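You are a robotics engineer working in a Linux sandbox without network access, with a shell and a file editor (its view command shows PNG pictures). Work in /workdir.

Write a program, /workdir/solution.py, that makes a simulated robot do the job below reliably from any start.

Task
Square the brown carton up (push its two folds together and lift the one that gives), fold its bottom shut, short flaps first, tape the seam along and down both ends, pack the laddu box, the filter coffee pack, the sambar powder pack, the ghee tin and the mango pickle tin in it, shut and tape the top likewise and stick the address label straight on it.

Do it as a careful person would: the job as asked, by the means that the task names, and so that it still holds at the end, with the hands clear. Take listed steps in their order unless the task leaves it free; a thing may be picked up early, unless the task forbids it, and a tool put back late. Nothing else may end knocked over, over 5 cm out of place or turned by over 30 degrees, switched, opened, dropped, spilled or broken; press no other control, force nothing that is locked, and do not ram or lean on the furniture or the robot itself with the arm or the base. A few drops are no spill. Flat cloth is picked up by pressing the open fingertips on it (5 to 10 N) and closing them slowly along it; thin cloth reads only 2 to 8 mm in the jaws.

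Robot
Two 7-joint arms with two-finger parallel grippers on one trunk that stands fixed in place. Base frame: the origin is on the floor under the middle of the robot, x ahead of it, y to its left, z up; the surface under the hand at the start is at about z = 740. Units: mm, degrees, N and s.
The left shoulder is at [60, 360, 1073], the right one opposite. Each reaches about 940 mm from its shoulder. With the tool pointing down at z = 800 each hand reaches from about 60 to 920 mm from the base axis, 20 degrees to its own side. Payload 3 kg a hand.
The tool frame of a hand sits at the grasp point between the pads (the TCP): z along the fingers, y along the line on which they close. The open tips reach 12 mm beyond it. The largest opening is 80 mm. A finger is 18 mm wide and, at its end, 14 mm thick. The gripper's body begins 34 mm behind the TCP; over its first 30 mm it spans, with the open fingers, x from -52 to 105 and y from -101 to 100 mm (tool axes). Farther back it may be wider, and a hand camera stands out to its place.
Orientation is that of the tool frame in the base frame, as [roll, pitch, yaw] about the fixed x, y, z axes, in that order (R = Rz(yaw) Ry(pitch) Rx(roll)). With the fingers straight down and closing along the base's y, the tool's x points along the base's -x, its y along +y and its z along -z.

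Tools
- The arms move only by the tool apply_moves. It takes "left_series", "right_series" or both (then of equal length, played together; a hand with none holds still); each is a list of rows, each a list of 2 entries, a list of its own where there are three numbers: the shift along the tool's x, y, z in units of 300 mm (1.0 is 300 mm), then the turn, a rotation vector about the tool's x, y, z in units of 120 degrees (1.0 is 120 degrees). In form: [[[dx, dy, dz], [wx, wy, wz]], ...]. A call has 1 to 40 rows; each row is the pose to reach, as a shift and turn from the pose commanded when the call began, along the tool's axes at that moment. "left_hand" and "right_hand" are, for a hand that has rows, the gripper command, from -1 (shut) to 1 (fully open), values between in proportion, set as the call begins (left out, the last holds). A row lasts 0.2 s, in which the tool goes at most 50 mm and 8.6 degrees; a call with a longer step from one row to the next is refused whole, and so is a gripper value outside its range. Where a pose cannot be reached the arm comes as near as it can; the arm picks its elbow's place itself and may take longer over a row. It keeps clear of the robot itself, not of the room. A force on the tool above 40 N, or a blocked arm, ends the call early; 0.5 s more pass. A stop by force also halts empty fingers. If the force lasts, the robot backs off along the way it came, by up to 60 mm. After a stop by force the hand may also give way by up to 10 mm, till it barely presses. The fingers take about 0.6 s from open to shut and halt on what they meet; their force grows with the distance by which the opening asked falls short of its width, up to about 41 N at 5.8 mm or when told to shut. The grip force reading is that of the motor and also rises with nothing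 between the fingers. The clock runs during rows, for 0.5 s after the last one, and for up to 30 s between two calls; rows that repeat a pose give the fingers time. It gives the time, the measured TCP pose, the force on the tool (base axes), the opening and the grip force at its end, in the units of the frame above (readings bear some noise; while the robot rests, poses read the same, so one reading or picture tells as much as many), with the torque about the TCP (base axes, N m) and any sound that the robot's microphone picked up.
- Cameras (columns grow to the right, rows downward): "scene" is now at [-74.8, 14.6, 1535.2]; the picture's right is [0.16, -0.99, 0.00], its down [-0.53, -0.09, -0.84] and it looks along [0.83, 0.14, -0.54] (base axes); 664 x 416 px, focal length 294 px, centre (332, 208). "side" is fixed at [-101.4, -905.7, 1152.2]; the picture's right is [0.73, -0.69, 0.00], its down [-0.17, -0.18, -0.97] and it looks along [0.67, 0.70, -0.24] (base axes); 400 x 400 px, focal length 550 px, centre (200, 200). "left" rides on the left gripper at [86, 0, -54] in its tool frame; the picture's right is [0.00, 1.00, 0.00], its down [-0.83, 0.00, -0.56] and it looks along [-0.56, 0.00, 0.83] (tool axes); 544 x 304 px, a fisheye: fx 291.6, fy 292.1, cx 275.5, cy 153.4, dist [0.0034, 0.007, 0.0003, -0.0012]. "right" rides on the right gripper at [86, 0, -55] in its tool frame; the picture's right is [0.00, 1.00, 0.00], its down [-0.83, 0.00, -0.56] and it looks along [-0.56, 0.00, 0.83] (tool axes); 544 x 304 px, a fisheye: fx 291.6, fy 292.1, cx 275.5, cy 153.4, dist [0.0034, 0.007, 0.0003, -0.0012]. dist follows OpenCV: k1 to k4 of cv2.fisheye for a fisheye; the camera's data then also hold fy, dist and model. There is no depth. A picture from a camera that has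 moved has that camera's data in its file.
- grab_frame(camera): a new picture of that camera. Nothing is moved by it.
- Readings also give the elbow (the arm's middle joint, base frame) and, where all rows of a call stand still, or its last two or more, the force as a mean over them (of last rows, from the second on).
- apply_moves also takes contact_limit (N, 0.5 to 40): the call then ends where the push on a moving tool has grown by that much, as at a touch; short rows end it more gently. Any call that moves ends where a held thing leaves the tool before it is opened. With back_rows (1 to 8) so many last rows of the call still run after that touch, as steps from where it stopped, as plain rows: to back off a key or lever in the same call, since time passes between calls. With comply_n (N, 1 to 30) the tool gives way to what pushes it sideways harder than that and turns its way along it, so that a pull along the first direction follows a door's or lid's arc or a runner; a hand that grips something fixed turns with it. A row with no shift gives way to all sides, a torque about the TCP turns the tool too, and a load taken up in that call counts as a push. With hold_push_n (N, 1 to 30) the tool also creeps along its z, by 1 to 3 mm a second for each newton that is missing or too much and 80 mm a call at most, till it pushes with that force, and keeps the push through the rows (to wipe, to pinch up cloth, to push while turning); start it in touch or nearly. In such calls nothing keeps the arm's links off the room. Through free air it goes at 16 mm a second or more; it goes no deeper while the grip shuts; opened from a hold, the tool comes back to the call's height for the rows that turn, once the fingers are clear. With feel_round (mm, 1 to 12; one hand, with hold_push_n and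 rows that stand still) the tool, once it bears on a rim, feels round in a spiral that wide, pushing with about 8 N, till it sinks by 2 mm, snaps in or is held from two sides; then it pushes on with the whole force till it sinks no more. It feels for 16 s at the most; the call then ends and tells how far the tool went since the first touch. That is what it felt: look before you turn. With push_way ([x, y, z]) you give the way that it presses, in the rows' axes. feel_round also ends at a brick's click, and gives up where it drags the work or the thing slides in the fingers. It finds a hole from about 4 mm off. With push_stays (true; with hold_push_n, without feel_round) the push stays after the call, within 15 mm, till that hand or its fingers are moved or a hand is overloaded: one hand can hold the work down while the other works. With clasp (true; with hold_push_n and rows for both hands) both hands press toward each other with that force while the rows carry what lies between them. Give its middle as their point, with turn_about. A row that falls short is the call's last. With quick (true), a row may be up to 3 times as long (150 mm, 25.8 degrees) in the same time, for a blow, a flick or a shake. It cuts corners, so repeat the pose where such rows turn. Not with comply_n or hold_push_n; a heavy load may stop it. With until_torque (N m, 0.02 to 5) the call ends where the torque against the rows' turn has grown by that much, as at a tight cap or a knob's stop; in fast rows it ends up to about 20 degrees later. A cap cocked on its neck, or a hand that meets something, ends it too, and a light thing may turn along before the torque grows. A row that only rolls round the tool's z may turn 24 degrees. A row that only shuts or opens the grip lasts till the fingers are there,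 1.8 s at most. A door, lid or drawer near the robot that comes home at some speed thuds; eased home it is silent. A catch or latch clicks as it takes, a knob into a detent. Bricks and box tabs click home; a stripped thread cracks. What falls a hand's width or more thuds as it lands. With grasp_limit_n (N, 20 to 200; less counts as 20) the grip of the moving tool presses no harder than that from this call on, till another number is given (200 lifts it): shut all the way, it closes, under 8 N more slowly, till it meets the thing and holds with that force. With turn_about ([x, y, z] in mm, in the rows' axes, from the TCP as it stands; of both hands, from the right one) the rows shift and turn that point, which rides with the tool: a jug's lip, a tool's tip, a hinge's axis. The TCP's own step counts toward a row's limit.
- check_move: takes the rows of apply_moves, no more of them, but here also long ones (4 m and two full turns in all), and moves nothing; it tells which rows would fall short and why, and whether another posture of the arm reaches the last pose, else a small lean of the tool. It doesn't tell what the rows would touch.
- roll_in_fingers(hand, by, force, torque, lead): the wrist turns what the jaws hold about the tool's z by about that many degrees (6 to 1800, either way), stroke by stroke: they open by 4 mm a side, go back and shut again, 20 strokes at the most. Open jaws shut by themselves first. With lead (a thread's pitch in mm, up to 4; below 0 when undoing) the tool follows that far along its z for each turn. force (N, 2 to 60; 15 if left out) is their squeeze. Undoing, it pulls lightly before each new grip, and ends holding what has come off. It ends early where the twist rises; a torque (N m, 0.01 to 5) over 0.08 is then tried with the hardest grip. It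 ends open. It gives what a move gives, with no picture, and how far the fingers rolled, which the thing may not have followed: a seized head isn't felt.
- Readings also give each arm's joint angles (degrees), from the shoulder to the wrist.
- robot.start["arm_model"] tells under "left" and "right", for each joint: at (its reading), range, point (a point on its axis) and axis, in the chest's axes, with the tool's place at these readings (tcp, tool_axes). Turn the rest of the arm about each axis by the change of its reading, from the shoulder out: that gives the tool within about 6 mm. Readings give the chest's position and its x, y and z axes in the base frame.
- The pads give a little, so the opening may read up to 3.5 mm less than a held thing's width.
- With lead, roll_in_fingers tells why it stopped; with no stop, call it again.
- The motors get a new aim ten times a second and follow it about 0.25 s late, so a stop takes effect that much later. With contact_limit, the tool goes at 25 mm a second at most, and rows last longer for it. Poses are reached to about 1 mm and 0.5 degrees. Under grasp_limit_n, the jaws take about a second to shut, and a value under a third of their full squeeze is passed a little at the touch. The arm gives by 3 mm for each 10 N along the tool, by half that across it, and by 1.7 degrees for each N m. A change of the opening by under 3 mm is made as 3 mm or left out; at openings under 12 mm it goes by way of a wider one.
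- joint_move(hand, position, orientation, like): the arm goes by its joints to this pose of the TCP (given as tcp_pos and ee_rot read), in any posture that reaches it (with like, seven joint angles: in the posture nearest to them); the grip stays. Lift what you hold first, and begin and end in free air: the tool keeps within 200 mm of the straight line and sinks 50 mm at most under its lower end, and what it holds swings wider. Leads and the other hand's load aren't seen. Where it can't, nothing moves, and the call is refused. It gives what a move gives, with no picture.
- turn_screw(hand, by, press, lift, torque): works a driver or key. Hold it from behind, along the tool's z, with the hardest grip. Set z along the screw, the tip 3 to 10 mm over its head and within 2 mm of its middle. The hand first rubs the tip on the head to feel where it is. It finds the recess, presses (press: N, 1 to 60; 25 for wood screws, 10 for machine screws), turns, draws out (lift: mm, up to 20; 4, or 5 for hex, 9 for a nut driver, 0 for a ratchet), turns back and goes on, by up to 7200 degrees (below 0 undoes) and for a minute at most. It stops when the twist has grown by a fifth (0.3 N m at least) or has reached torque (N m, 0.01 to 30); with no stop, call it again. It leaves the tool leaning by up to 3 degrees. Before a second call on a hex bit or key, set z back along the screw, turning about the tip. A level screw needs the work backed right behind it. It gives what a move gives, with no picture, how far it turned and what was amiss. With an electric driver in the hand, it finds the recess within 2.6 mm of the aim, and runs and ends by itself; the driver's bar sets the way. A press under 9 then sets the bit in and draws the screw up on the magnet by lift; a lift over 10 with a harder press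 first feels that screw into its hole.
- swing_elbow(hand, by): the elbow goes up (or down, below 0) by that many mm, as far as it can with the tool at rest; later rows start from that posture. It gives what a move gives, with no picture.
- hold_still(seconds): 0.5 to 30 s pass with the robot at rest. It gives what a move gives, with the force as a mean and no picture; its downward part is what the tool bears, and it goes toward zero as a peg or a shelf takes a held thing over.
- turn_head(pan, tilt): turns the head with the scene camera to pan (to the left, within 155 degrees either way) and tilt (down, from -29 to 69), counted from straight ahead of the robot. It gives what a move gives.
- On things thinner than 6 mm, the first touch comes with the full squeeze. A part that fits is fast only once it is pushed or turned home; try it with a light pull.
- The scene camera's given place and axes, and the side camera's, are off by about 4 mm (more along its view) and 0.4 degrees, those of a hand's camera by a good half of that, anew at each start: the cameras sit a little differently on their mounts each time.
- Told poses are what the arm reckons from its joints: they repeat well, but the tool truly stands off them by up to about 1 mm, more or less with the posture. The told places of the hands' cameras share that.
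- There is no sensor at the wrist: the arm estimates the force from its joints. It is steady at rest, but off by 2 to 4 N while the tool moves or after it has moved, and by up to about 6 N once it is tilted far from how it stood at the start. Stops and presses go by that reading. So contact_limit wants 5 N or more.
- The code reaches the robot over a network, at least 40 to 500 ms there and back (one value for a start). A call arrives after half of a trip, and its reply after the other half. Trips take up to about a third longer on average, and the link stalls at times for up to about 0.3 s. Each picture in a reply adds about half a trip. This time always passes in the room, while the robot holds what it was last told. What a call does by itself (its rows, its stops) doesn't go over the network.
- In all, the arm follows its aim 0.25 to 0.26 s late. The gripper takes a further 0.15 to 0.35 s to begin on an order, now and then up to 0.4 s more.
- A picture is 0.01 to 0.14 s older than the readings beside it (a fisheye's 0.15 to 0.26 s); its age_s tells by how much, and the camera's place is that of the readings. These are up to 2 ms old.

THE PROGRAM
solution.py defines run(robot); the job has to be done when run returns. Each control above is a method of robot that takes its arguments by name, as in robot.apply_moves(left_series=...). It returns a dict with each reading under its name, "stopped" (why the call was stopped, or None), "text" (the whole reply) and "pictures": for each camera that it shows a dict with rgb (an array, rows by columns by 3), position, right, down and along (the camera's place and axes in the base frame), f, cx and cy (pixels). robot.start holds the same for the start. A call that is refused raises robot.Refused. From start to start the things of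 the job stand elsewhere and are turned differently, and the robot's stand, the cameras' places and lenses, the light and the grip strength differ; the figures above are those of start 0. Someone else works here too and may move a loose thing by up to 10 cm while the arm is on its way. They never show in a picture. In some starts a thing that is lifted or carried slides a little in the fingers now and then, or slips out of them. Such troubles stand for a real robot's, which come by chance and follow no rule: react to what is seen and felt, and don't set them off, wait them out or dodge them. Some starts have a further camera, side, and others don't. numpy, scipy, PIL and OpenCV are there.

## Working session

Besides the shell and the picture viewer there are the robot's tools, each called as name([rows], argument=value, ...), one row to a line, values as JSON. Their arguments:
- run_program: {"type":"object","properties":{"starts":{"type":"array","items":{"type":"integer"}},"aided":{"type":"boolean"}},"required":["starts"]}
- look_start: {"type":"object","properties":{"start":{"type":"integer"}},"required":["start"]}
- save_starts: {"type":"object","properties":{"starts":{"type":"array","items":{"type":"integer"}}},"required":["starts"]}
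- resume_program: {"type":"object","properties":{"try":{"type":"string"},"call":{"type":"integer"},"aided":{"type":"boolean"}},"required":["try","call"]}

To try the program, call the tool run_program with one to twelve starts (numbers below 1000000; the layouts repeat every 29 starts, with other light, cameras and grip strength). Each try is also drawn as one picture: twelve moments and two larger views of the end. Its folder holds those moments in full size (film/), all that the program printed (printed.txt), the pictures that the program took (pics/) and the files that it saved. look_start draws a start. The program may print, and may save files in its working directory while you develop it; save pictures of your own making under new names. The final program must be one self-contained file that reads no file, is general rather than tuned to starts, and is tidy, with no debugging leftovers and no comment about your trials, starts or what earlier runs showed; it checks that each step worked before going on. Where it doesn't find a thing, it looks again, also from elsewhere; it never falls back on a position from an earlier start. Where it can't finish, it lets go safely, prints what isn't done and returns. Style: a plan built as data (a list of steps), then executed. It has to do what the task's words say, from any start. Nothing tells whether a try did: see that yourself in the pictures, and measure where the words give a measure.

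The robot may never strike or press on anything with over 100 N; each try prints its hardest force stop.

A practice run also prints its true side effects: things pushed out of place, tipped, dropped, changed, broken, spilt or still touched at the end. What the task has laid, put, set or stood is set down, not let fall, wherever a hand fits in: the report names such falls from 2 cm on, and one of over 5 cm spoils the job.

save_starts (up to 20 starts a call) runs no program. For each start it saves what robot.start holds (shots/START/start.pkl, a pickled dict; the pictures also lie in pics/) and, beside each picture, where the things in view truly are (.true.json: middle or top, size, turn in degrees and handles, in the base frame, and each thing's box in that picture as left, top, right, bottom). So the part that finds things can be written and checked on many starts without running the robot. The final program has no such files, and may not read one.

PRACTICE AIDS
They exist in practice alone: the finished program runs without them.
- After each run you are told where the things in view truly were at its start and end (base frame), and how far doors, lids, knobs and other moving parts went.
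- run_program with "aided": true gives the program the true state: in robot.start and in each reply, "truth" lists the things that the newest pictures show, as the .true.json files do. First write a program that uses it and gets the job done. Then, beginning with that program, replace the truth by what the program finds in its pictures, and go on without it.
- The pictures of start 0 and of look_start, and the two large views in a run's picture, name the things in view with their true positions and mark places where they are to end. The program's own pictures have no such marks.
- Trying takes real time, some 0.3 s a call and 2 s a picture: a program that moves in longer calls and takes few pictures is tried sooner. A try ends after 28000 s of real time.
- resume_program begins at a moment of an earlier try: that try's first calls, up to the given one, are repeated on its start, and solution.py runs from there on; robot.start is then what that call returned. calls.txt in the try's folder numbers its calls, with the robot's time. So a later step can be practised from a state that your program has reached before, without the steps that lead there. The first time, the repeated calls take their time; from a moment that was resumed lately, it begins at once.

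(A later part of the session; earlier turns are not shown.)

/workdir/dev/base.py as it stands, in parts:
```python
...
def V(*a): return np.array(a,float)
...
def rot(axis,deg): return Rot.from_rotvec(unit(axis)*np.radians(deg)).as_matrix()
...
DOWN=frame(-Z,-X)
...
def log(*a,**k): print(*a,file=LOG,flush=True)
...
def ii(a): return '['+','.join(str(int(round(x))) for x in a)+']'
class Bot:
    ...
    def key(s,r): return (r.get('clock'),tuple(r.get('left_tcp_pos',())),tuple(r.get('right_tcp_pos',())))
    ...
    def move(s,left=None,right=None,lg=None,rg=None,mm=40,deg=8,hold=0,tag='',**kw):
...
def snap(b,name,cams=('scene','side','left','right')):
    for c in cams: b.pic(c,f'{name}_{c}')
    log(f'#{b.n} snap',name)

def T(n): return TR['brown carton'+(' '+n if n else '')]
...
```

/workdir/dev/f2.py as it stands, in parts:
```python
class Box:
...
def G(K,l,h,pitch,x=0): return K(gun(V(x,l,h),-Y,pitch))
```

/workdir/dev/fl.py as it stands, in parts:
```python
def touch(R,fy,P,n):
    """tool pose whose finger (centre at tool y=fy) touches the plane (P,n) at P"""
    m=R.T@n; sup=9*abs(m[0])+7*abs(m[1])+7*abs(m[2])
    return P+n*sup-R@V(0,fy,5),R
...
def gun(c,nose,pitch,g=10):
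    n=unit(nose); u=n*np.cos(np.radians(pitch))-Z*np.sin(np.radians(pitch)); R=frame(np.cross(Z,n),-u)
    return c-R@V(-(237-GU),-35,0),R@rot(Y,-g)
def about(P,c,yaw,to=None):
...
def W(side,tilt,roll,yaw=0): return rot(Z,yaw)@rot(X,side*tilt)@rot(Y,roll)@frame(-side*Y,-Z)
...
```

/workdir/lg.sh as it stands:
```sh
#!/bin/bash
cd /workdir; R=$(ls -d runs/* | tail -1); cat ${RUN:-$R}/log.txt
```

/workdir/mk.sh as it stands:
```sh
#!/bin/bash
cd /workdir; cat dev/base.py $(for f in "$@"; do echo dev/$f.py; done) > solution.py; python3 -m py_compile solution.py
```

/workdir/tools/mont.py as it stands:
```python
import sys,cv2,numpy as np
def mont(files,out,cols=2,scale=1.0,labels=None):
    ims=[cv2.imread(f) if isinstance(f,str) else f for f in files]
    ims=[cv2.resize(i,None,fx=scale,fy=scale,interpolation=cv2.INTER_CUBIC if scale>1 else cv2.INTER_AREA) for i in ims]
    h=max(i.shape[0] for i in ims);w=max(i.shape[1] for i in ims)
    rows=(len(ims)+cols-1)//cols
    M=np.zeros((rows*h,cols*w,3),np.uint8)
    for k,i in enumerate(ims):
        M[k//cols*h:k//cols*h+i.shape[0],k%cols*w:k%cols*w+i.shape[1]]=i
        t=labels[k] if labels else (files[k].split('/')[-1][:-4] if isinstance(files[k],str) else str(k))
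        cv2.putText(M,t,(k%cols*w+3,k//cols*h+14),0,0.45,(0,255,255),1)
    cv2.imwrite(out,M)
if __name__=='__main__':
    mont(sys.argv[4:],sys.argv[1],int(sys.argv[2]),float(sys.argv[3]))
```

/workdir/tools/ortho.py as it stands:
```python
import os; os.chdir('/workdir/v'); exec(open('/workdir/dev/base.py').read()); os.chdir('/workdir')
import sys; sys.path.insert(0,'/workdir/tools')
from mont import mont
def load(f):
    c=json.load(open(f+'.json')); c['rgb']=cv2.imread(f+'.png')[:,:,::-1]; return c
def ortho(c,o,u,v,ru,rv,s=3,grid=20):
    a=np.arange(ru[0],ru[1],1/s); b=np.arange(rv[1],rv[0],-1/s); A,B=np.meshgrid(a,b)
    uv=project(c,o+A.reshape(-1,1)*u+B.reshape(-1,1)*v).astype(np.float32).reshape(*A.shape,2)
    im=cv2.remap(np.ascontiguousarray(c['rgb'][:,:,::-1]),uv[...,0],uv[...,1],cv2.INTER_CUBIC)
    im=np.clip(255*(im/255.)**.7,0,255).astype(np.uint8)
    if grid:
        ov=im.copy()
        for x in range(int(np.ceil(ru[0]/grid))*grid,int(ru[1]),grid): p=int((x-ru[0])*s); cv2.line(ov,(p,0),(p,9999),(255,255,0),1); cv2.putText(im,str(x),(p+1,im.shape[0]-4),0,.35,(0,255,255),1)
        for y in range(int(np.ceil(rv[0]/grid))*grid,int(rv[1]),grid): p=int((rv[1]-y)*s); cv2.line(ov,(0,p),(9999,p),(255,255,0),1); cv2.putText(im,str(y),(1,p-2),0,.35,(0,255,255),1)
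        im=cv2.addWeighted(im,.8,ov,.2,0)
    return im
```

resume_program(try="runs/029_start19", call=72, aided=true)

```text
start 19: the program ran to its end; ended at 181 s after 19 calls; force stops 5, the hardest at 49 N; side effects: parcel gun is still touched; picture: runs/030_start19/film.png
truly, at the start (base frame, mm): brown carton middle [715.0, -65.0, 742.0], turned -90.0 degrees; laddu box middle [630.0, 240.0, 757.0], turned 2.0 degrees; brown carton inside top [670.0, -65.0, 818.0], turned -90.0 degrees; filter coffee pack middle [630.0, 130.0, 758.0], turned 2.0 degrees; sambar powder pack middle [775.0, 240.0, 755.0], turned 2.0 degrees; ghee tin middle [755.0, 135.0, 760.0], turned -90.0 degrees; mango pickle tin middle [850.0, 135.0, 760.0], turned -90.0 degrees; address label middle [920.0, -310.0, 815.0], turned -90.0 degrees; brown carton back bottom flap middle [626.0, -215.0, 751.0], turned to 0.0 degrees (shut 90.0, open 0.0); brown carton right bottom flap middle [630.0, -250.0, 744.0], turned to -0.0 degrees (shut 90.0, open 0.0); brown carton back wall middle [715.0, -215.0, 751.0], turned to 178.0 degrees (shut 90.0, open 0.0); brown carton right wall middle [715.0, -251.0, 744.0], turned to 2.0 degrees (shut 90.0, open 0.0); brown carton back top flap middle [804.0, -215.0, 751.0], turned to 0.0 degrees (shut 90.0, open 0.0); brown carton front bottom flap middle [626.0, -65.0, 742.0], turned to 0.0 degrees (shut 90.0, open 0.0); brown carton left bottom flap middle [630.0, -30.0, 748.0], turned to 0.0 degrees (shut 90.0, open 0.0); red tape gun middle [744.0, -496.0, 769.0], turned 10.0 degrees
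truly, at the end (base frame, mm): brown carton middle [592.0, -96.0, 866.0], turned -103.0 degrees; laddu box middle [630.0, 240.0, 757.0], turned 2.0 degrees; brown carton inside top [667.0, -114.0, 911.0], turned -103.0 degrees; filter coffee pack middle [630.0, 132.0, 758.0], turned 2.0 degrees; sambar powder pack middle [775.0, 240.0, 755.0], turned 2.0 degrees; ghee tin middle [755.0, 135.0, 760.0], turned -90.0 degrees; mango pickle tin middle [850.0, 135.0, 760.0], turned -90.0 degrees; address label middle [920.0, -310.0, 815.0], turned -90.0 degrees; red tape gun middle [692.0, 3.0, 1097.0], turned -112.0 degrees; brown carton left bottom flap middle [682.0, -44.0, 913.0], turned to 90.0 degrees (shut 90.0, open 0.0); brown carton left wall middle [692.0, -7.0, 866.0], turned to 88.7 degrees (shut 90.0, open 0.0); brown carton front bottom flap middle [629.0, -105.0, 917.0], turned to 90.3 degrees (shut 90.0, open 0.0); brown carton back bottom flap middle [703.0, -126.0, 917.0], turned to 90.3 degrees (shut 90.0, open 0.0); brown carton right bottom flap middle [650.0, -187.0, 913.0], turned to 90.0 degrees (shut 90.0, open 0.0); brown carton back wall middle [741.0, -134.0, 866.0], turned to 91.3 degrees (shut 90.0, open 0.0); brown carton left top flap middle [692.0, -7.0, 782.0], turned to 0.0 degrees (shut 90.0, open 0.0)
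truly, parts that move: brown carton back bottom flap turns from 90 (shut) to 0 (open) degrees: 0 at the start, 0 to 90.3 on the way, 90.3 at the end; brown carton right bottom flap turns from 90 (shut) to 0 (open) degrees: -0 at the start, -0 to 90.1 on the way, 90 at the end; brown carton back wall turns from 90 (shut) to 0 (open) degrees: 178 at the start, 90.8 to 178 on the way, 91.3 at the end; brown carton right wall turns from 90 (shut) to 0 (open) degrees: 2 at the start, 2 to 89.2 on the way, 88.7 at the end; brown carton back top flap turns from 90 (shut) to 0 (open) degrees: 0 at the start, 0 to 0 on the way, 0 at the end; brown carton front bottom flap turns from 90 (shut) to 0 (open) degrees: 0 at the start, 0 to 90.4 on the way, 90.3 at the end; brown carton left bottom flap turns from 90 (shut) to 0 (open) degrees: 0 at the start, 0 to 90.1 on the way, 90 at the end; brown carton right top flap turns from 90 (shut) to 0 (open) degrees: -0 at the start, -0 to -0 on the way, -0 at the end
```

```bash
cd /workdir; ./lg.sh | cut -c1-250; R=$(ls -d runs/*|tail -1); python3 tools/mont.py v/a.png 3 1 $R/a_left.png $R/b_left.png $R/c_left.png $R/a_side.png $R/b_side.png $R/c_side.png
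```

```text
resumed /workdir/runs/029_start19/states.pkl 70
#71  R[718,98,1073] e[1,-7,9]/3 F[-11,-21,17] | C[591, -95, 867] y-103 t90 bbf=90 fbf=90 ftf=3 lbf=90 lw=89 rbf=90 
#72  R[718,101,1069] e[2,-3,26]/4 q[32,41,20,82,-108,73,-109] | C[591, -96, 866] y-103 t90 bbf=90 fbf=90 ftf=3 lbf=90 lw=89 rbf=90 stopped in row 6 (right hand): the force on the tool passed its limit at 44
#73  R[719,104,1066] e[3,0,48]/5 F[-4,-1,4] q[33,42,18,81,-109,74,-108] | C[591, -96, 866] y-103 t90 bbf=90 fbf=90 ftf=3 lbf=90 lw=89 rbf=90 stopped in row 9 (right hand): the force on the tool passed its limit at 46
#74  L[736,195,1025] e[4,15,-10]/1 | C[591, -96, 866] y-103 t90 bbf=90 fbf=90 ftf=3 lbf=90 lw=89 rbf=90 
#77 snap a
#78  R[710,78,1051] e[0,2,18]/5 F[-2,3,36] q[31,38,19,88,-107,73,-97] | C[591, -96, 866] y-103 t90 bbf=90 fbf=90 lbf=90 lw=89 rbf=90 
    ['heard: rip']
#79  R[702,50,1060] e[-1,3,16]/6 F[-3,4,31] q[28,33,19,95,-108,69,-86] | C[591, -96, 866] y-103 t90 bbf=90 fbf=90 lbf=90 lw=89 rbf=90 
    ['heard: rip']
#80  R[697,26,1071] e[1,9,22]/10 F[-2,-1,3] q[26,28,18,101,-109,67,-78] | C[593, -97, 866] y-103 t90 bbf=90 fbf=90 lbf=90 lw=89 rbf=90 stopped in row 5 (right hand): the force on the tool passed its limit at 45
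    ['heard: rip']
#81  R[694,10,1080] e[5,24,32]/17 F[-1,-1,5] q[25,25,18,104,-110,65,-74] | C[593, -97, 866] y-103 t90 bbf=90 fbf=90 lbf=90 lw=89 rbf=90 stopped in row 7 (right hand): the force on the tool passed its limit at 46
    ['heard: rip']
#84 snap b
#85  R[697,12,1084] e[1,-2,36]/17 F[-3,-2,6] q[26,25,17,103,-110,66,-74] | C[592, -96, 866] y-103 t90 bbf=90 fbf=90 lbf=90 lw=89 rbf=90 stopped in row 6 (right hand): the force on the tool passed its limit at 49
#86  R[697,20,1135] e[-1,-3,-3]/4 F[-2,0,-7] | C[592, -96, 866] y-103 t90 bbf=90 fbf=90 lbf=90 lw=89 rbf=90 
    ['heard: rip']
#89 snap c
```

View /workdir/v/a.png

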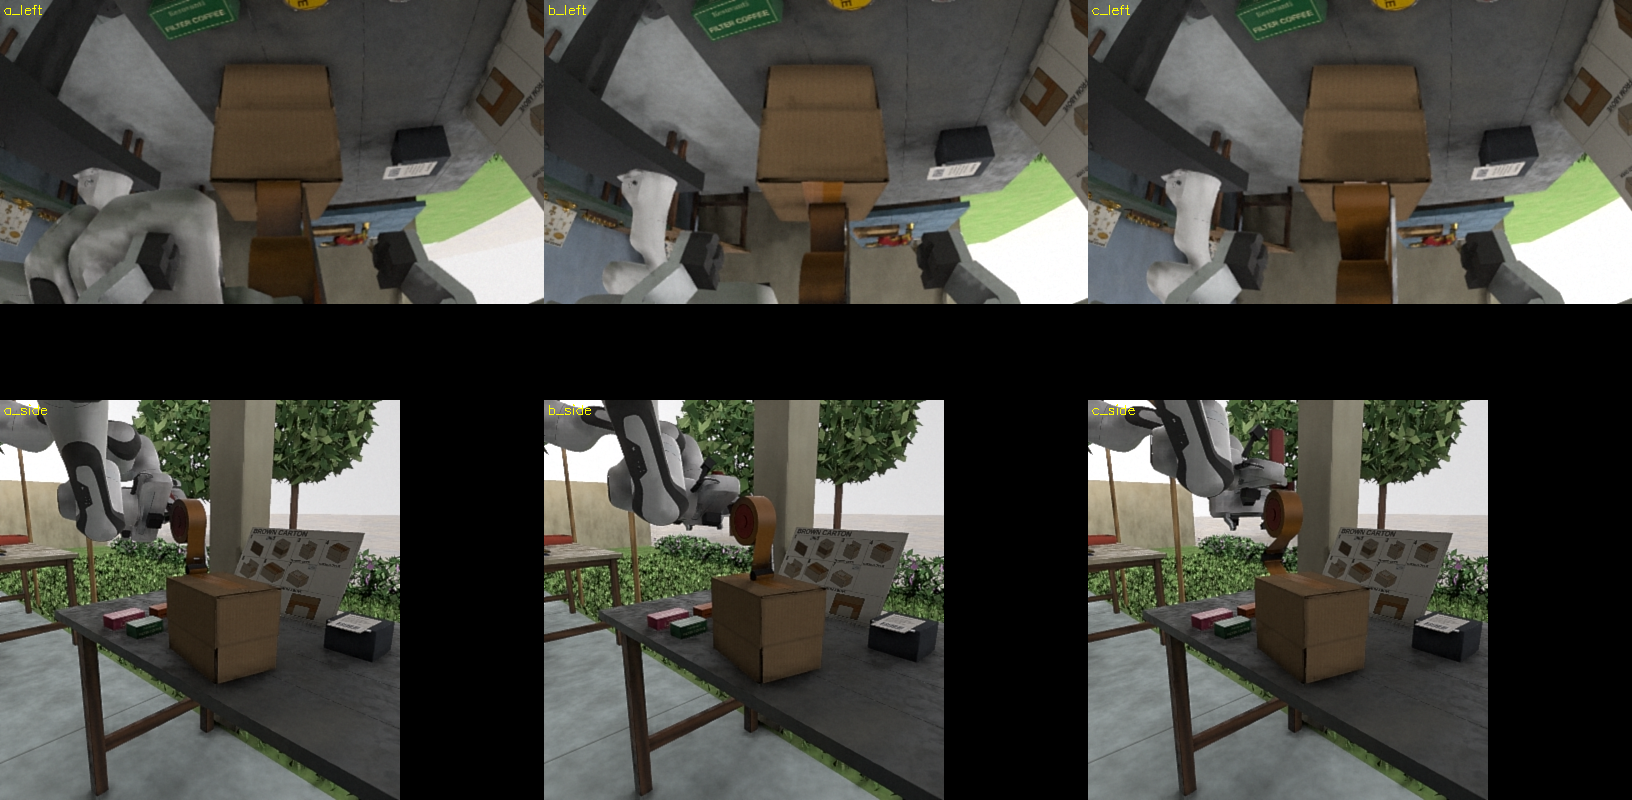

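```bash
cd /workdir; cat > tools/gunrel.py <<'E'
exec(open('/workdir/tools/ortho.py').read())
import pickle,sys
for r in sys.argv[1:]:
    with open(r+'/states.pkl','rb') as f:
        last=None
        while True:
            try: key,st=pickle.load(f)
            except EOFError: break
            g=st[3].get('red tape gun'); p=np.array(key[2]); R=st[0]['right'][1]
            if g and g['centre'][2]>765:
                c=R.T@(np.array(g['centre'])-p); h=R.T@(np.array(g['handles'][0])-p); d=c-h
                s=f"{ii(c)} {ii(h)} ang {np.degrees(np.arctan2(d[1],-d[0])):.1f} {np.degrees(np.arctan2(-d[2],-d[0])):.1f} {g['size']} {g['yaw']} {g['tilt']} {g.get('foot_top_z')}"
                if s!=last and np.linalg.norm(c)<150: print(st[1],s)
                last=s
E
python3 tools/gunrel.py runs/029_start19 runs/030_start19
python3 - <<'E'
exec(open('/workdir/tools/ortho.py').read())
c=load('runs/004_start19/gun_top2'); u=rot(Z,10)@X; v=np.cross(Z,u); print(c['position'])
ims=[ortho(c,V(655,-530,z),u,v,(-70,270),(-60,100),s=3) for z in (782,796)]
cv2.imwrite('v/a.png',np.vstack(ims))
E
```

```text
49 [-17,17,106] [75,-1,90] ang 11.1 -10.0 [307.0, 125.0, 58.0] 10.0 0 [740.0, 798.0]
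50 [-35,18,7] [57,0,-9] ang 11.1 -10.0 [307.0, 125.0, 58.0] 10.0 0 [740.0, 798.0]
51 [-34,17,6] [58,0,-10] ang 10.5 -10.0 [307.0, 125.0, 58.0] 10.0 0 [740.0, 798.0]
53 [-35,17,7] [57,0,-10] ang 10.5 -10.6 [307.0, 125.0, 58.0] 10.0 0 [938.0, 998.0]
54 [-35,17,6] [57,0,-10] ang 10.9 -10.1 [307.0, 125.0, 58.0] -101.0 90 [941.0, 1258.0]
55 [-35,17,6] [57,0,-11] ang 10.1 -10.3 [307.0, 125.0, 58.0] -101.0 90 [861.0, 1178.0]
56 [-34,18,6] [57,-2,-11] ang 12.1 -10.1 [307.0, 125.0, 58.0] -103.0 90 [860.0, 1179.0]
57 [-34,17,6] [57,-1,-10] ang 11.5 -10.0 [307.0, 125.0, 58.0] -101.0 90 [906.0, 1224.0]
58 [-35,17,6] [57,-1,-10] ang 10.9 -9.9 [307.0, 125.0, 58.0] -102.0 90 [917.0, 1234.0]
59 [-35,17,6] [57,-1,-10] ang 10.8 -9.9 [307.0, 125.0, 58.0] -102.0 90 [918.0, 1235.0]
61 [-35,17,6] [57,0,-10] ang 10.2 -9.7 [307.0, 125.0, 58.0] -102.0 90 [918.0, 1235.0]
62 [-35,16,7] [57,0,-10] ang 10.1 -10.3 [307.0, 125.0, 58.0] -99.0 90 [919.0, 1235.0]
63 [-35,16,7] [57,0,-10] ang 10.2 -10.3 [307.0, 125.0, 58.0] -100.0 90 [918.0, 1235.0]
66 [-34,17,7] [57,-1,-10] ang 11.5 -10.0 [307.0, 125.0, 58.0] -103.0 90 [915.0, 1246.0]
67 [-35,17,6] [57,-2,-10] ang 11.3 -10.3 [307.0, 125.0, 58.0] -103.0 90 [914.0, 1235.0]
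68 [-34,17,6] [58,-1,-10] ang 11.3 -9.9 [307.0, 125.0, 58.0] -103.0 90 [913.0, 1217.0]
69 [-34,17,7] [57,-1,-10] ang 11.3 -10.5 [307.0, 125.0, 58.0] -103.0 90 [913.0, 1217.0]
70 [-34,17,6] [57,-2,-11] ang 11.8 -10.5 [307.0, 125.0, 58.0] -103.0 90 [913.0, 1216.0]
71 [-34,19,8] [58,-4,-11] ang 13.7 -11.5 [307.0, 125.0, 58.0] -102.0 89 [912.0, 1212.0]
72 [-34,18,6] [58,-2,-8] ang 11.8 -8.6 [307.0, 125.0, 58.0] -103.0 89 [913.0, 1206.0]
73 [-33,19,5] [59,-3,-8] ang 13.6 -7.9 [307.0, 125.0, 58.0] -103.0 90 [913.0, 1202.0]
78 [-25,28,4] [53,-24,-11] ang 33.8 -10.6 [307.0, 125.0, 58.0] -102.0 91 [913.0, 1181.0]
79 [-23,33,5] [47,-29,-12] ang 41.7 -13.7 [307.0, 125.0, 58.0] -99.0 92 [913.0, 1191.0]
80 [-27,32,7] [47,-24,-13] ang 36.9 -15.1 [307.0, 125.0, 58.0] -97.0 90 [913.0, 1204.0]
81 [-28,31,6] [48,-23,-13] ang 35.5 -14.4 [307.0, 125.0, 58.0] -97.0 91 [913.0, 1216.0]
85 [-30,31,7] [49,-20,-11] ang 32.9 -12.6 [307.0, 125.0, 58.0] -98.0 91 [913.0, 1221.0]
86 [-40,15,6] [53,3,-9] ang 7.0 -9.6 [307.0, 125.0, 58.0] -114.0 90 [941.0, 1251.0]
87 [-40,15,6] [53,3,-10] ang 6.9 -10.2 [307.0, 125.0, 58.0] -112.0 90 [941.0, 1252.0]
89 [-40,15,6] [54,3,-11] ang 6.8 -10.2 [307.0, 125.0, 58.0] -112.0 90 [941.0, 1252.0]
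[744.8, -489.8, 1000.2]
```

View /workdir/v/a.png

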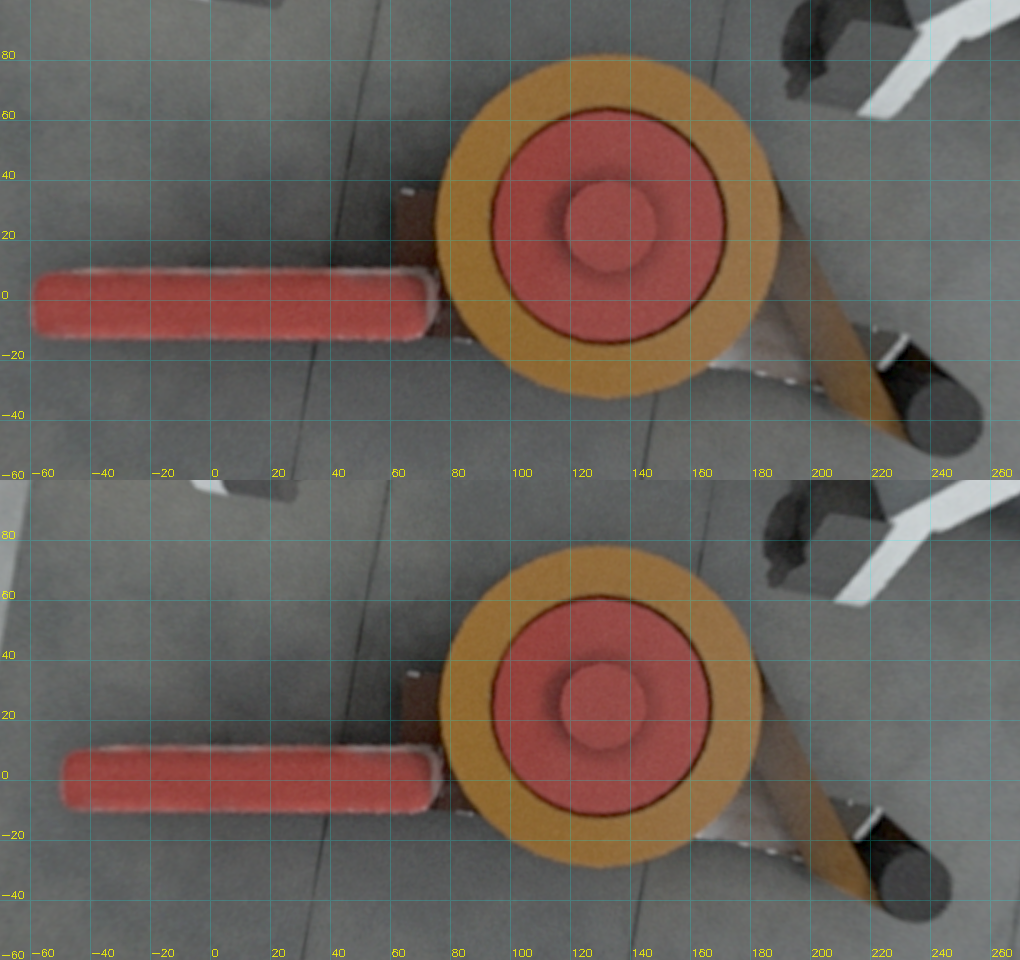

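```bash
cd /workdir; sed -i 's/c-R@V(-(237-GU),-35,0)/c-R@V(-(235-GU),-33,0)/' dev/fl.py; cat > dev/e11.py <<'E'
def run(robot):
    b=Bot(robot); K=Box(V(666,-114,0),-13,916.5)
    b.move(left=[K(touch(W(1,60,0),0,V(-50,440,100),Z)),K(touch(W(1,60,0),0,V(-90,440,-20),Z))])
    b.move(right=[G(K,114,11,45),G(K,122,8,45),G(K,125,0,45)],mm=4)
    b.move(right=G(K,122,-25,45),mm=4)
    b.move(right=G(K,120,-50,45),mm=4)
    snap(b,'a',('side','scene','left'))
    for p in (55,65,75,85): b.move(right=G(K,122,-50,p),deg=2)
    snap(b,'b',('side','scene','left'))
    b.move(right=G(K,150,-50,85),mm=5)
    b.move(right=G(K,160,40,85),mm=10)
    snap(b,'c',('side','scene','left'))
E
./mk.sh sq fl f2 e11
```

```text
(no output)
```

resume_program(try="runs/029_start19", call=72, aided=true)

```text
start 19: the program ran to its end; ended at 183 s after 19 calls; force stops 0; side effects: parcel gun is still touched; picture: runs/031_start19/film.png
truly, at the start (base frame, mm): brown carton middle [715.0, -65.0, 742.0], turned -90.0 degrees; laddu box middle [630.0, 240.0, 757.0], turned 2.0 degrees; brown carton inside top [670.0, -65.0, 818.0], turned -90.0 degrees; filter coffee pack middle [630.0, 130.0, 758.0], turned 2.0 degrees; sambar powder pack middle [775.0, 240.0, 755.0], turned 2.0 degrees; ghee tin middle [755.0, 135.0, 760.0], turned -90.0 degrees; mango pickle tin middle [850.0, 135.0, 760.0], turned -90.0 degrees; address label middle [920.0, -310.0, 815.0], turned -90.0 degrees; brown carton back bottom flap middle [626.0, -215.0, 751.0], turned to 0.0 degrees (shut 90.0, open 0.0); brown carton right bottom flap middle [630.0, -250.0, 744.0], turned to -0.0 degrees (shut 90.0, open 0.0); brown carton back wall middle [715.0, -215.0, 751.0],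 turned to 178.0 degrees (shut 90.0, open 0.0); brown carton right wall middle [715.0, -251.0, 744.0], turned to 2.0 degrees (shut 90.0, open 0.0); brown carton back top flap middle [804.0, -215.0, 751.0], turned to 0.0 degrees (shut 90.0, open 0.0); brown carton front bottom flap middle [626.0, -65.0, 742.0], turned to 0.0 degrees (shut 90.0, open 0.0); brown carton left bottom flap middle [630.0, -30.0, 748.0], turned to 0.0 degrees (shut 90.0, open 0.0); red tape gun middle [744.0, -496.0, 769.0], turned 10.0 degrees
truly, at the end (base frame, mm): brown carton middle [580.0, -142.0, 866.0], turned -102.0 degrees; laddu box middle [630.0, 240.0, 757.0], turned 2.0 degrees; brown carton inside top [655.0, -157.0, 911.0], turned -102.0 degrees; filter coffee pack middle [630.0, 132.0, 758.0], turned 2.0 degrees; sambar powder pack middle [775.0, 240.0, 755.0], turned 2.0 degrees; ghee tin middle [755.0, 135.0, 760.0], turned -90.0 degrees; mango pickle tin middle [850.0, 135.0, 760.0], turned -90.0 degrees; address label middle [920.0, -310.0, 815.0], turned -90.0 degrees; red tape gun middle [693.0, 6.0, 1101.0], turned -107.0 degrees; brown carton left bottom flap middle [669.0, -86.0, 913.0], turned to 90.0 degrees (shut 90.0, open 0.0); brown carton left wall middle [677.0, -49.0, 866.0], turned to 88.7 degrees (shut 90.0, open 0.0); brown carton front bottom flap middle [617.0, -150.0, 917.0], turned to 90.3 degrees (shut 90.0, open 0.0); brown carton back bottom flap middle [693.0, -168.0, 917.0], turned to 90.2 degrees (shut 90.0, open 0.0); brown carton back wall middle [730.0, -176.0, 866.0], turned to 91.3 degrees (shut 90.0, open 0.0); brown carton right bottom flap middle [641.0, -231.0, 913.0], turned to 90.0 degrees (shut 90.0, open 0.0); brown carton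 left top flap middle [677.0, -49.0, 782.0], turned to 0.0 degrees (shut 90.0, open 0.0)
truly, parts that move: brown carton back bottom flap turns from 90 (shut) to 0 (open) degrees: 0 at the start, 0 to 90.2 on the way, 90.2 at the end; brown carton right bottom flap turns from 90 (shut) to 0 (open) degrees: -0 at the start, -0 to 90 on the way, 90 at the end; brown carton back wall turns from 90 (shut) to 0 (open) degrees: 178 at the start, 91.3 to 178 on the way, 91.3 at the end; brown carton right wall turns from 90 (shut) to 0 (open) degrees: 2 at the start, 2 to 2 on the way, 2 at the end; brown carton back top flap turns from 90 (shut) to 0 (open) degrees: 0 at the start, 0 to 0.8 on the way, 0.8 at the end; brown carton front bottom flap turns from 90 (shut) to 0 (open) degrees: 0 at the start, 0 to 90.3 on the way, 90.3 at the end; brown carton left bottom flap turns from 90 (shut) to 0 (open) degrees: 0 at the start, 0 to 90 on the way, 90 at the end; brown carton left wall turns from 90 (shut) to 0 (open) degrees: 88.7 at the start, 88.7 to 88.7 on the way, 88.7 at the end
```

```bash
cd /workdir; ./lg.sh | cut -c1-250; R=$(ls -d runs/*|tail -1); python3 tools/mont.py v/a.png 3 1 $R/a_left.png $R/b_left.png $R/c_left.png
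```

```text
resumed /workdir/runs/029_start19/states.pkl 70
#71  L[677,337,911] | C[591, -96, 866] y-103 t90 bbf=90 fbf=90 lbf=90 lw=89 rbf=90 
#72  R[716,107,1071] e[-1,0,6]/2 F[0,-1,8] | C[592, -91, 871] y-103 t90 bbf=90 fbf=90 lbf=90 lw=89 rbf=90 
#73  R[716,104,1040] F[-2,0,-7] | C[590, -100, 866] y-103 t90 bbf=90 fbf=90 lbf=90 lw=89 rbf=90 
#74  R[715,103,1015] F[-2,1,-6] | C[590, -100, 866] y-103 t90 bbf=90 fbf=90 lbf=90 lw=89 rbf=90 
#77 snap a
#78  R[710,77,1030] F[-2,-1,-6] | C[590, -100, 866] y-103 t90 bbf=90 fbf=90 ftf=1 lbf=90 lw=89 rbf=90 
#79  R[703,48,1040] F[-2,1,-6] | C[588, -109, 866] y-102 t90 bbf=90 fbf=90 ftf=1 lbf=90 lw=89 rbf=90 
#80  R[696,18,1046] F[-1,1,-4] | C[584, -123, 866] y-102 t90 bbf=90 fbf=90 lbf=90 lw=89 rbf=90 
#81  R[689,-12,1046] F[-1,1,-3] | C[580, -142, 866] y-102 t90 bbf=90 fbf=90 lbf=90 lw=89 rbf=90 
#84 snap b
#85  R[695,16,1045] F[-3,0,-6] | C[580, -142, 866] y-102 t90 bbf=90 fbf=90 lbf=90 lw=89 rbf=90 
    ['heard: snap']
#86  R[698,25,1135] F[-3,0,-6] | C[580, -142, 866] y-102 t90 bbf=90 fbf=90 lbf=90 lw=89 rbf=90 
#89 snap c
```

View /workdir/v/a.png

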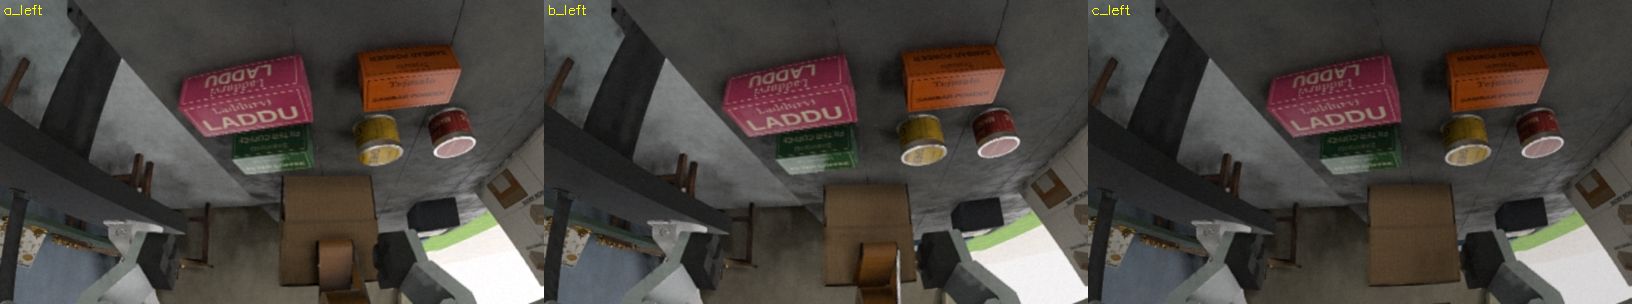

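```bash
cd /workdir; python3 - <<'E'
exec(open('/workdir/tools/ortho.py').read())
R='runs/031_start19/'
def crop(f,x0,y0,x1,y1,s): 
    im=cv2.imread(R+f+'.png')[y0:y1,x0:x1]; im=np.clip(255*(im/255.)**.7,0,255).astype(np.uint8); return cv2.resize(im,None,fx=s,fy=s,interpolation=cv2.INTER_CUBIC)
mont([crop('c_left',250,170,400,304,3.3),crop('c_side',130,120,300,300,2.6),crop('c_scene',330,150,460,270,3.8)],'v/a.png',3)
E
```

```text
(no output)
```

View /workdir/v/a.png

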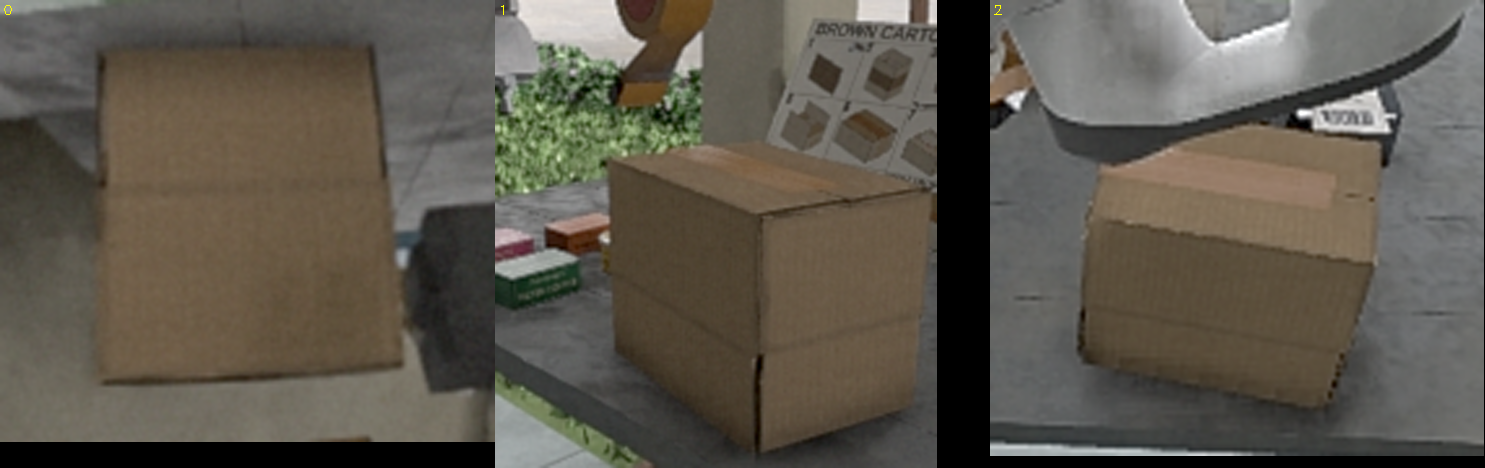

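```bash
cd /workdir; cat > dev/e11.py <<'E'
def run(robot):
    b=Bot(robot); K=Box(V(666,-114,0),-13,916.5); b.showq=True
    b.move(left=(V(600,480,1150),DOWN),lg=0)
    b.move(right=[G(K,105,15,45),G(K,105,16,10)],deg=5)
    log(b.last['right_elbow'],b.last['left_elbow'])
    r=robot.swing_elbow(hand='right',by=-300); b.n+=1; b.last=r; log(r['right_elbow'],r['right_joint angles'])
    R=rot(V(.6,.8,0),-15)@DOWN
    B=lambda h,l=30: (K((V(0,l,14+h),R))[0],R)
    b.move(left=[(V(600,400,1260),R),(V(650,50,1240),R)]); log(b.last['right_elbow'],b.last['left_elbow'])
    b.move(left=[B(200),B(20)],mm=25); log(b.last['right_elbow'],b.last['left_elbow'])
    b.move(left=B(-8),mm=4)
    snap(b,'a',('side','scene'))
    b.move(right=[G(K,105,8,10),G(K,115,8,10),G(K,122,5,10),G(K,124,-2,10)],mm=3)
    b.move(right=G(K,123,-25,10),mm=4)
    b.move(right=G(K,123,-50,10),mm=4); log(b.last['right_elbow'],b.last['left_elbow'])
    snap(b,'b',('side','scene'))
    for l in (140,160,180,200,220): b.move(right=G(K,l,-50,10),mm=10)
    b.move(left=[B(200),(V(650,50,1240),R),(V(600,400,1260),R)])
    snap(b,'c',('side','scene','left'))
E
./mk.sh sq fl f2 e11
```

```text
(no output)
```

resume_program(try="runs/029_start19", call=72, aided=true)

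```text
start 19: the program crashed; ended at 191 s after 19 calls; force stops 0; side effects: parcel front bottom is still touched; parcel gun is still touched; picture: runs/032_start19/film.png
truly, at the start (base frame, mm): brown carton middle [715.0, -65.0, 742.0], turned -90.0 degrees; laddu box middle [630.0, 240.0, 757.0], turned 2.0 degrees; brown carton inside top [670.0, -65.0, 818.0], turned -90.0 degrees; filter coffee pack middle [630.0, 130.0, 758.0], turned 2.0 degrees; sambar powder pack middle [775.0, 240.0, 755.0], turned 2.0 degrees; ghee tin middle [755.0, 135.0, 760.0], turned -90.0 degrees; mango pickle tin middle [850.0, 135.0, 760.0], turned -90.0 degrees; address label middle [920.0, -310.0, 815.0], turned -90.0 degrees; brown carton back bottom flap middle [626.0, -215.0, 751.0], turned to 0.0 degrees (shut 90.0, open 0.0); brown carton right bottom flap middle [630.0, -250.0, 744.0], turned to -0.0 degrees (shut 90.0, open 0.0); brown carton back wall middle [715.0, -215.0, 751.0], turned to 178.0 degrees (shut 90.0, open 0.0); brown carton right wall middle [715.0, -251.0, 744.0], turned to 2.0 degrees (shut 90.0, open 0.0); brown carton back top flap middle [804.0, -215.0, 751.0], turned to 0.0 degrees (shut 90.0, open 0.0); brown carton front bottom flap middle [626.0, -65.0, 742.0], turned to 0.0 degrees (shut 90.0, open 0.0); brown carton left bottom flap middle [630.0, -30.0, 748.0], turned to 0.0 degrees (shut 90.0, open 0.0); red tape gun middle [744.0, -496.0, 769.0], turned 10.0 degrees
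truly, at the end (base frame, mm): brown carton middle [593.0, -97.0, 866.0], turned -103.0 degrees; laddu box middle [630.0, 240.0, 757.0], turned 2.0 degrees; brown carton inside top [668.0, -115.0, 911.0], turned -103.0 degrees; filter coffee pack middle [630.0, 132.0, 758.0], turned 2.0 degrees; sambar powder pack middle [775.0, 240.0, 755.0], turned 2.0 degrees; ghee tin middle [755.0, 135.0, 760.0], turned -90.0 degrees; mango pickle tin middle [850.0, 135.0, 760.0], turned -90.0 degrees; address label middle [920.0, -310.0, 815.0], turned -90.0 degrees; brown carton front bottom flap middle [630.0, -106.0, 917.0], turned to 90.3 degrees (shut 90.0, open 0.0); brown carton back bottom flap middle [705.0, -127.0, 917.0], turned to 90.2 degrees (shut 90.0, open 0.0); red tape gun middle [726.0, 147.0, 933.0], turned -103.0 degrees; brown carton left wall middle [693.0, -7.0, 866.0], turned to 88.7 degrees (shut 90.0, open 0.0); brown carton right bottom flap middle [652.0, -188.0, 913.0], turned to 90.0 degrees (shut 90.0, open 0.0); brown carton right wall middle [642.0, -225.0, 866.0], turned to 88.7 degrees (shut 90.0, open 0.0); brown carton left top flap middle [693.0, -7.0, 782.0], turned to 0.0 degrees (shut 90.0, open 0.0); brown carton front top flap middle [594.0, -97.0, 778.0], turned to 0.3 degrees (shut 90.0, open 0.0)
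truly, parts that move: brown carton back bottom flap turns from 90 (shut) to 0 (open) degrees: 0 at the start, 0 to 90.2 on the way, 90.2 at the end; brown carton right bottom flap turns from 90 (shut) to 0 (open) degrees: -0 at the start, -0 to 90 on the way, 90 at the end; brown carton back wall turns from 90 (shut) to 0 (open) degrees: 178 at the start, 91.3 to 178 on the way, 91.3 at the end; brown carton right wall turns from 90 (shut) to 0 (open) degrees: 2 at the start, 2 to 88.7 on the way, 88.7 at the end; brown carton back top flap turns from 90 (shut) to 0 (open) degrees: 0 at the start, 0 to 0 on the way, 0 at the end; brown carton front bottom flap turns from 90 (shut) to 0 (open) degrees: 0 at the start, 0 to 90.4 on the way, 90.3 at the end; brown carton left bottom flap turns from 90 (shut) to 0 (open) degrees: 0 at the start, 0 to 90 on the way, 90 at the end; brown carton left wall turns from 90 (shut) to 0 (open) degrees: 88.7 at the start, 88.7 to 88.7 on the way, 88.7 at the end
Traceback (most recent call last):
  File "solution.py", line 282, in run
    for l in (140,160,180,200,220): b.move(right=G(K,l,-50,10),mm=10)
                                    ~~~~~~^^^^^^^^^^^^^^^^^^^^^^^^^^^
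  File "solution.py", line 73, in move
    if 'out of reach' in r['text'] and s.strict: snap(s,'fail'); raise SystemError('reach')
                                                                 ^^^^^^^^^^^^^^^^^^^^^^^^^^
SystemError: reach
```

```bash
cd /workdir; ./lg.sh | cut -c1-250 | sed 's/bbf=90 fbf=90 lbf=90 lw=89 rbf=90//'; R=$(ls -d runs/*|tail -1); python3 tools/mont.py v/a.png 2 1 $R/b_side.png $R/b_scene.png $R/c_side.png $R/c_scene.png
```

```text
resumed /workdir/runs/029_start19/states.pkl 70
#71  L[599,481,1150] w0.0 q[-57,-2,44,109,2,73,-14] | C[591, -96, 866] y-103 t90  
#72  R[727,152,996] F[-2,0,-3] q[41,60,16,61,-109,80,-140] | C[591, -96, 866] y-103 t90 bbf=90 fbf=90 ftf=2 lbf=90 lw=89 
[283.0, -138.9, 1163.0] [133.1, 368.0, 1390.9]
[168.9, -53.0, 1045.2] [85.1, 94.1, -86.5, 65.4, -0.8, 42.2, -164.9]
#74  L[650,52,1240] q[-26,20,65,84,-19,72,38] | C[591, -96, 866] y-103 t90 bbf=90 fbf=90 ftf=2 lbf=90 lw=89 
[169.8, -54.2, 1045.9] [220.0, 355.0, 1357.0]
#75  L[672,-85,952] F[0,-3,3] q[1,48,47,85,-44,50,59] | C[591, -96, 866] y-103 t90  
[169.8, -54.2, 1045.9] [331.0, 297.0, 1243.2]
#76  L[671,-87,935] e[-2,-2,12]/3 F[0,-4,20] q[3,49,45,84,-45,50,60] | C[591, -96, 866] y-103 t90  
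#78 snap a
#79  R[733,166,978] e[1,-5,1]/2 F[-4,-8,2] q[78,87,-73,55,-22,49,-158] | C[595, -93, 870] y-103 t90  
#80  R[732,168,957] e[0,-2,3]/3 F[-3,-5,3] q[78,89,-73,53,-22,50,-156] | C[593, -97, 867] y-103 t90  
#81  R[731,172,933] e[-1,2,3]/4 F[3,4,5] q[76,89,-68,50,-27,51,-154] | C[593, -97, 866] y-103 t90  
[213.1, -73.0, 1047.9] [334.9, 293.2, 1237.2]
#83 snap b
#84  R[734,187,929] e[-2,1,-1]/0 F[-2,0,-6] q[65,94,-68,28,-24,62,-156] | C[593, -97, 866] y-103 t90  
    ['heard: rip']
#85  R[734,187,928] e[-6,-19,-1]/1 F[-2,2,-7] q[62,95,-68,23,-23,63,-156] | C[593, -97, 866] y-103 t90  
    ['right hand out of reach, approached as far as the arm can: row 1 (row 1: joint 2 at its end (1 is at the shoulder); short by 10.0 mm and 0.0 degrees)']
#89 snap fail[ WARN:0@0.017] global loadsave.cpp:275 findDecoder imread_('runs/032_start19/c_side.png'): can't open/read file: check file path/integrity
[ WARN:0@0.017] global loadsave.cpp:275 findDecoder imread_('runs/032_start19/c_scene.png'): can't open/read file: check file path/integrity
Traceback (most recent call last):
  File "/workdir/tools/mont.py", line 14, in <module>
    mont(sys.argv[4:],sys.argv[1],int(sys.argv[2]),float(sys.argv[3]))
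    ~~~~^^^^^^^^^^^^^^^^^^^^^^^^^^^^^^^^^^^^^^^^^^^^^^^^^^^^^^^^^^^^^^
  File "/workdir/tools/mont.py", line 4, in mont
    ims=[cv2.resize(i,None,fx=scale,fy=scale,interpolation=cv2.INTER_CUBIC if scale>1 else cv2.INTER_AREA) for i in ims]
         ~~~~~~~~~~^^^^^^^^^^^^^^^^^^^^^^^^^^^^^^^^^^^^^^^^^^^^^^^^^^^^^^^^^^^^^^^^^^^^^^^^^^^^^^^^^^^^^^^
cv2.error: OpenCV(4.12.0) /io/opencv/modules/imgproc/src/resize.cpp:4208: error: (-215:Assertion failed) !ssize.empty() in function 'resize'
```

View /workdir/v/a.png

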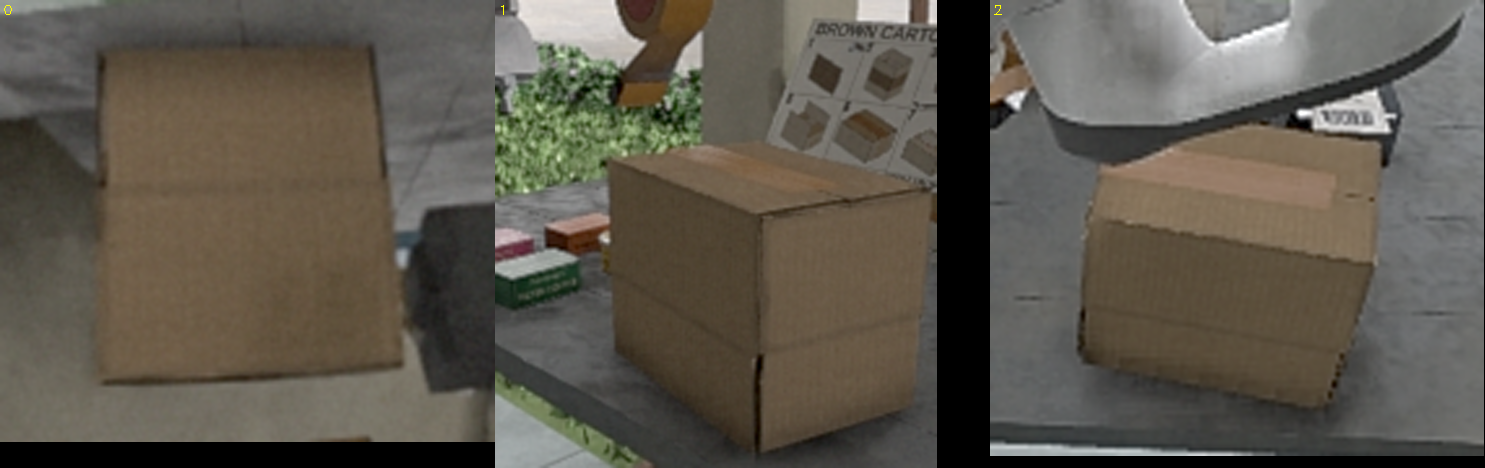

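```bash
cd /workdir; python3 tools/gunrel.py runs/032_start19 | cut -c1-60; R=$(ls -d runs/*|tail -1); python3 tools/mont.py v/a.png 2 1 $R/b_side.png $R/b_scene.png $R/fail_left.png $R/fail_right.png
```

```text
71 [-34,17,6] [58,-1,-10] ang 11.3 -9.9 [307.0, 125.0, 58.0]
72 [-35,16,7] [57,0,-10] ang 10.2 -10.3 [307.0, 125.0, 58.0]
74 [-35,16,8] [57,-3,-9] ang 11.4 -10.3 [307.0, 125.0, 58.0]
75 [-36,16,7] [57,-3,-9] ang 11.4 -10.3 [307.0, 125.0, 58.0]
76 [-36,15,7] [56,-2,-9] ang 10.8 -10.3 [307.0, 125.0, 58.0]
79 [-34,19,7] [56,-8,-9] ang 16.9 -10.1 [307.0, 125.0, 58.0]
80 [-33,23,7] [53,-15,-10] ang 23.7 -11.3 [307.0, 125.0, 58.
81 [-31,28,8] [49,-21,-9] ang 31.6 -12.1 [307.0, 125.0, 58.0
84 [-39,12,7] [55,3,-9] ang 5.9 -9.7 [307.0, 125.0, 58.0] -1
85 [-39,12,7] [55,3,-9] ang 5.3 -9.7 [307.0, 125.0, 58.0] -1
86 [-39,12,7] [54,3,-8] ang 5.2 -9.6 [307.0, 125.0, 58.0] -1
87 [-39,12,8] [54,3,-8] ang 5.2 -10.1 [307.0, 125.0, 58.0] -
88 [-39,12,8] [54,3,-8] ang 5.2 -10.1 [307.0, 125.0, 58.0] -
```

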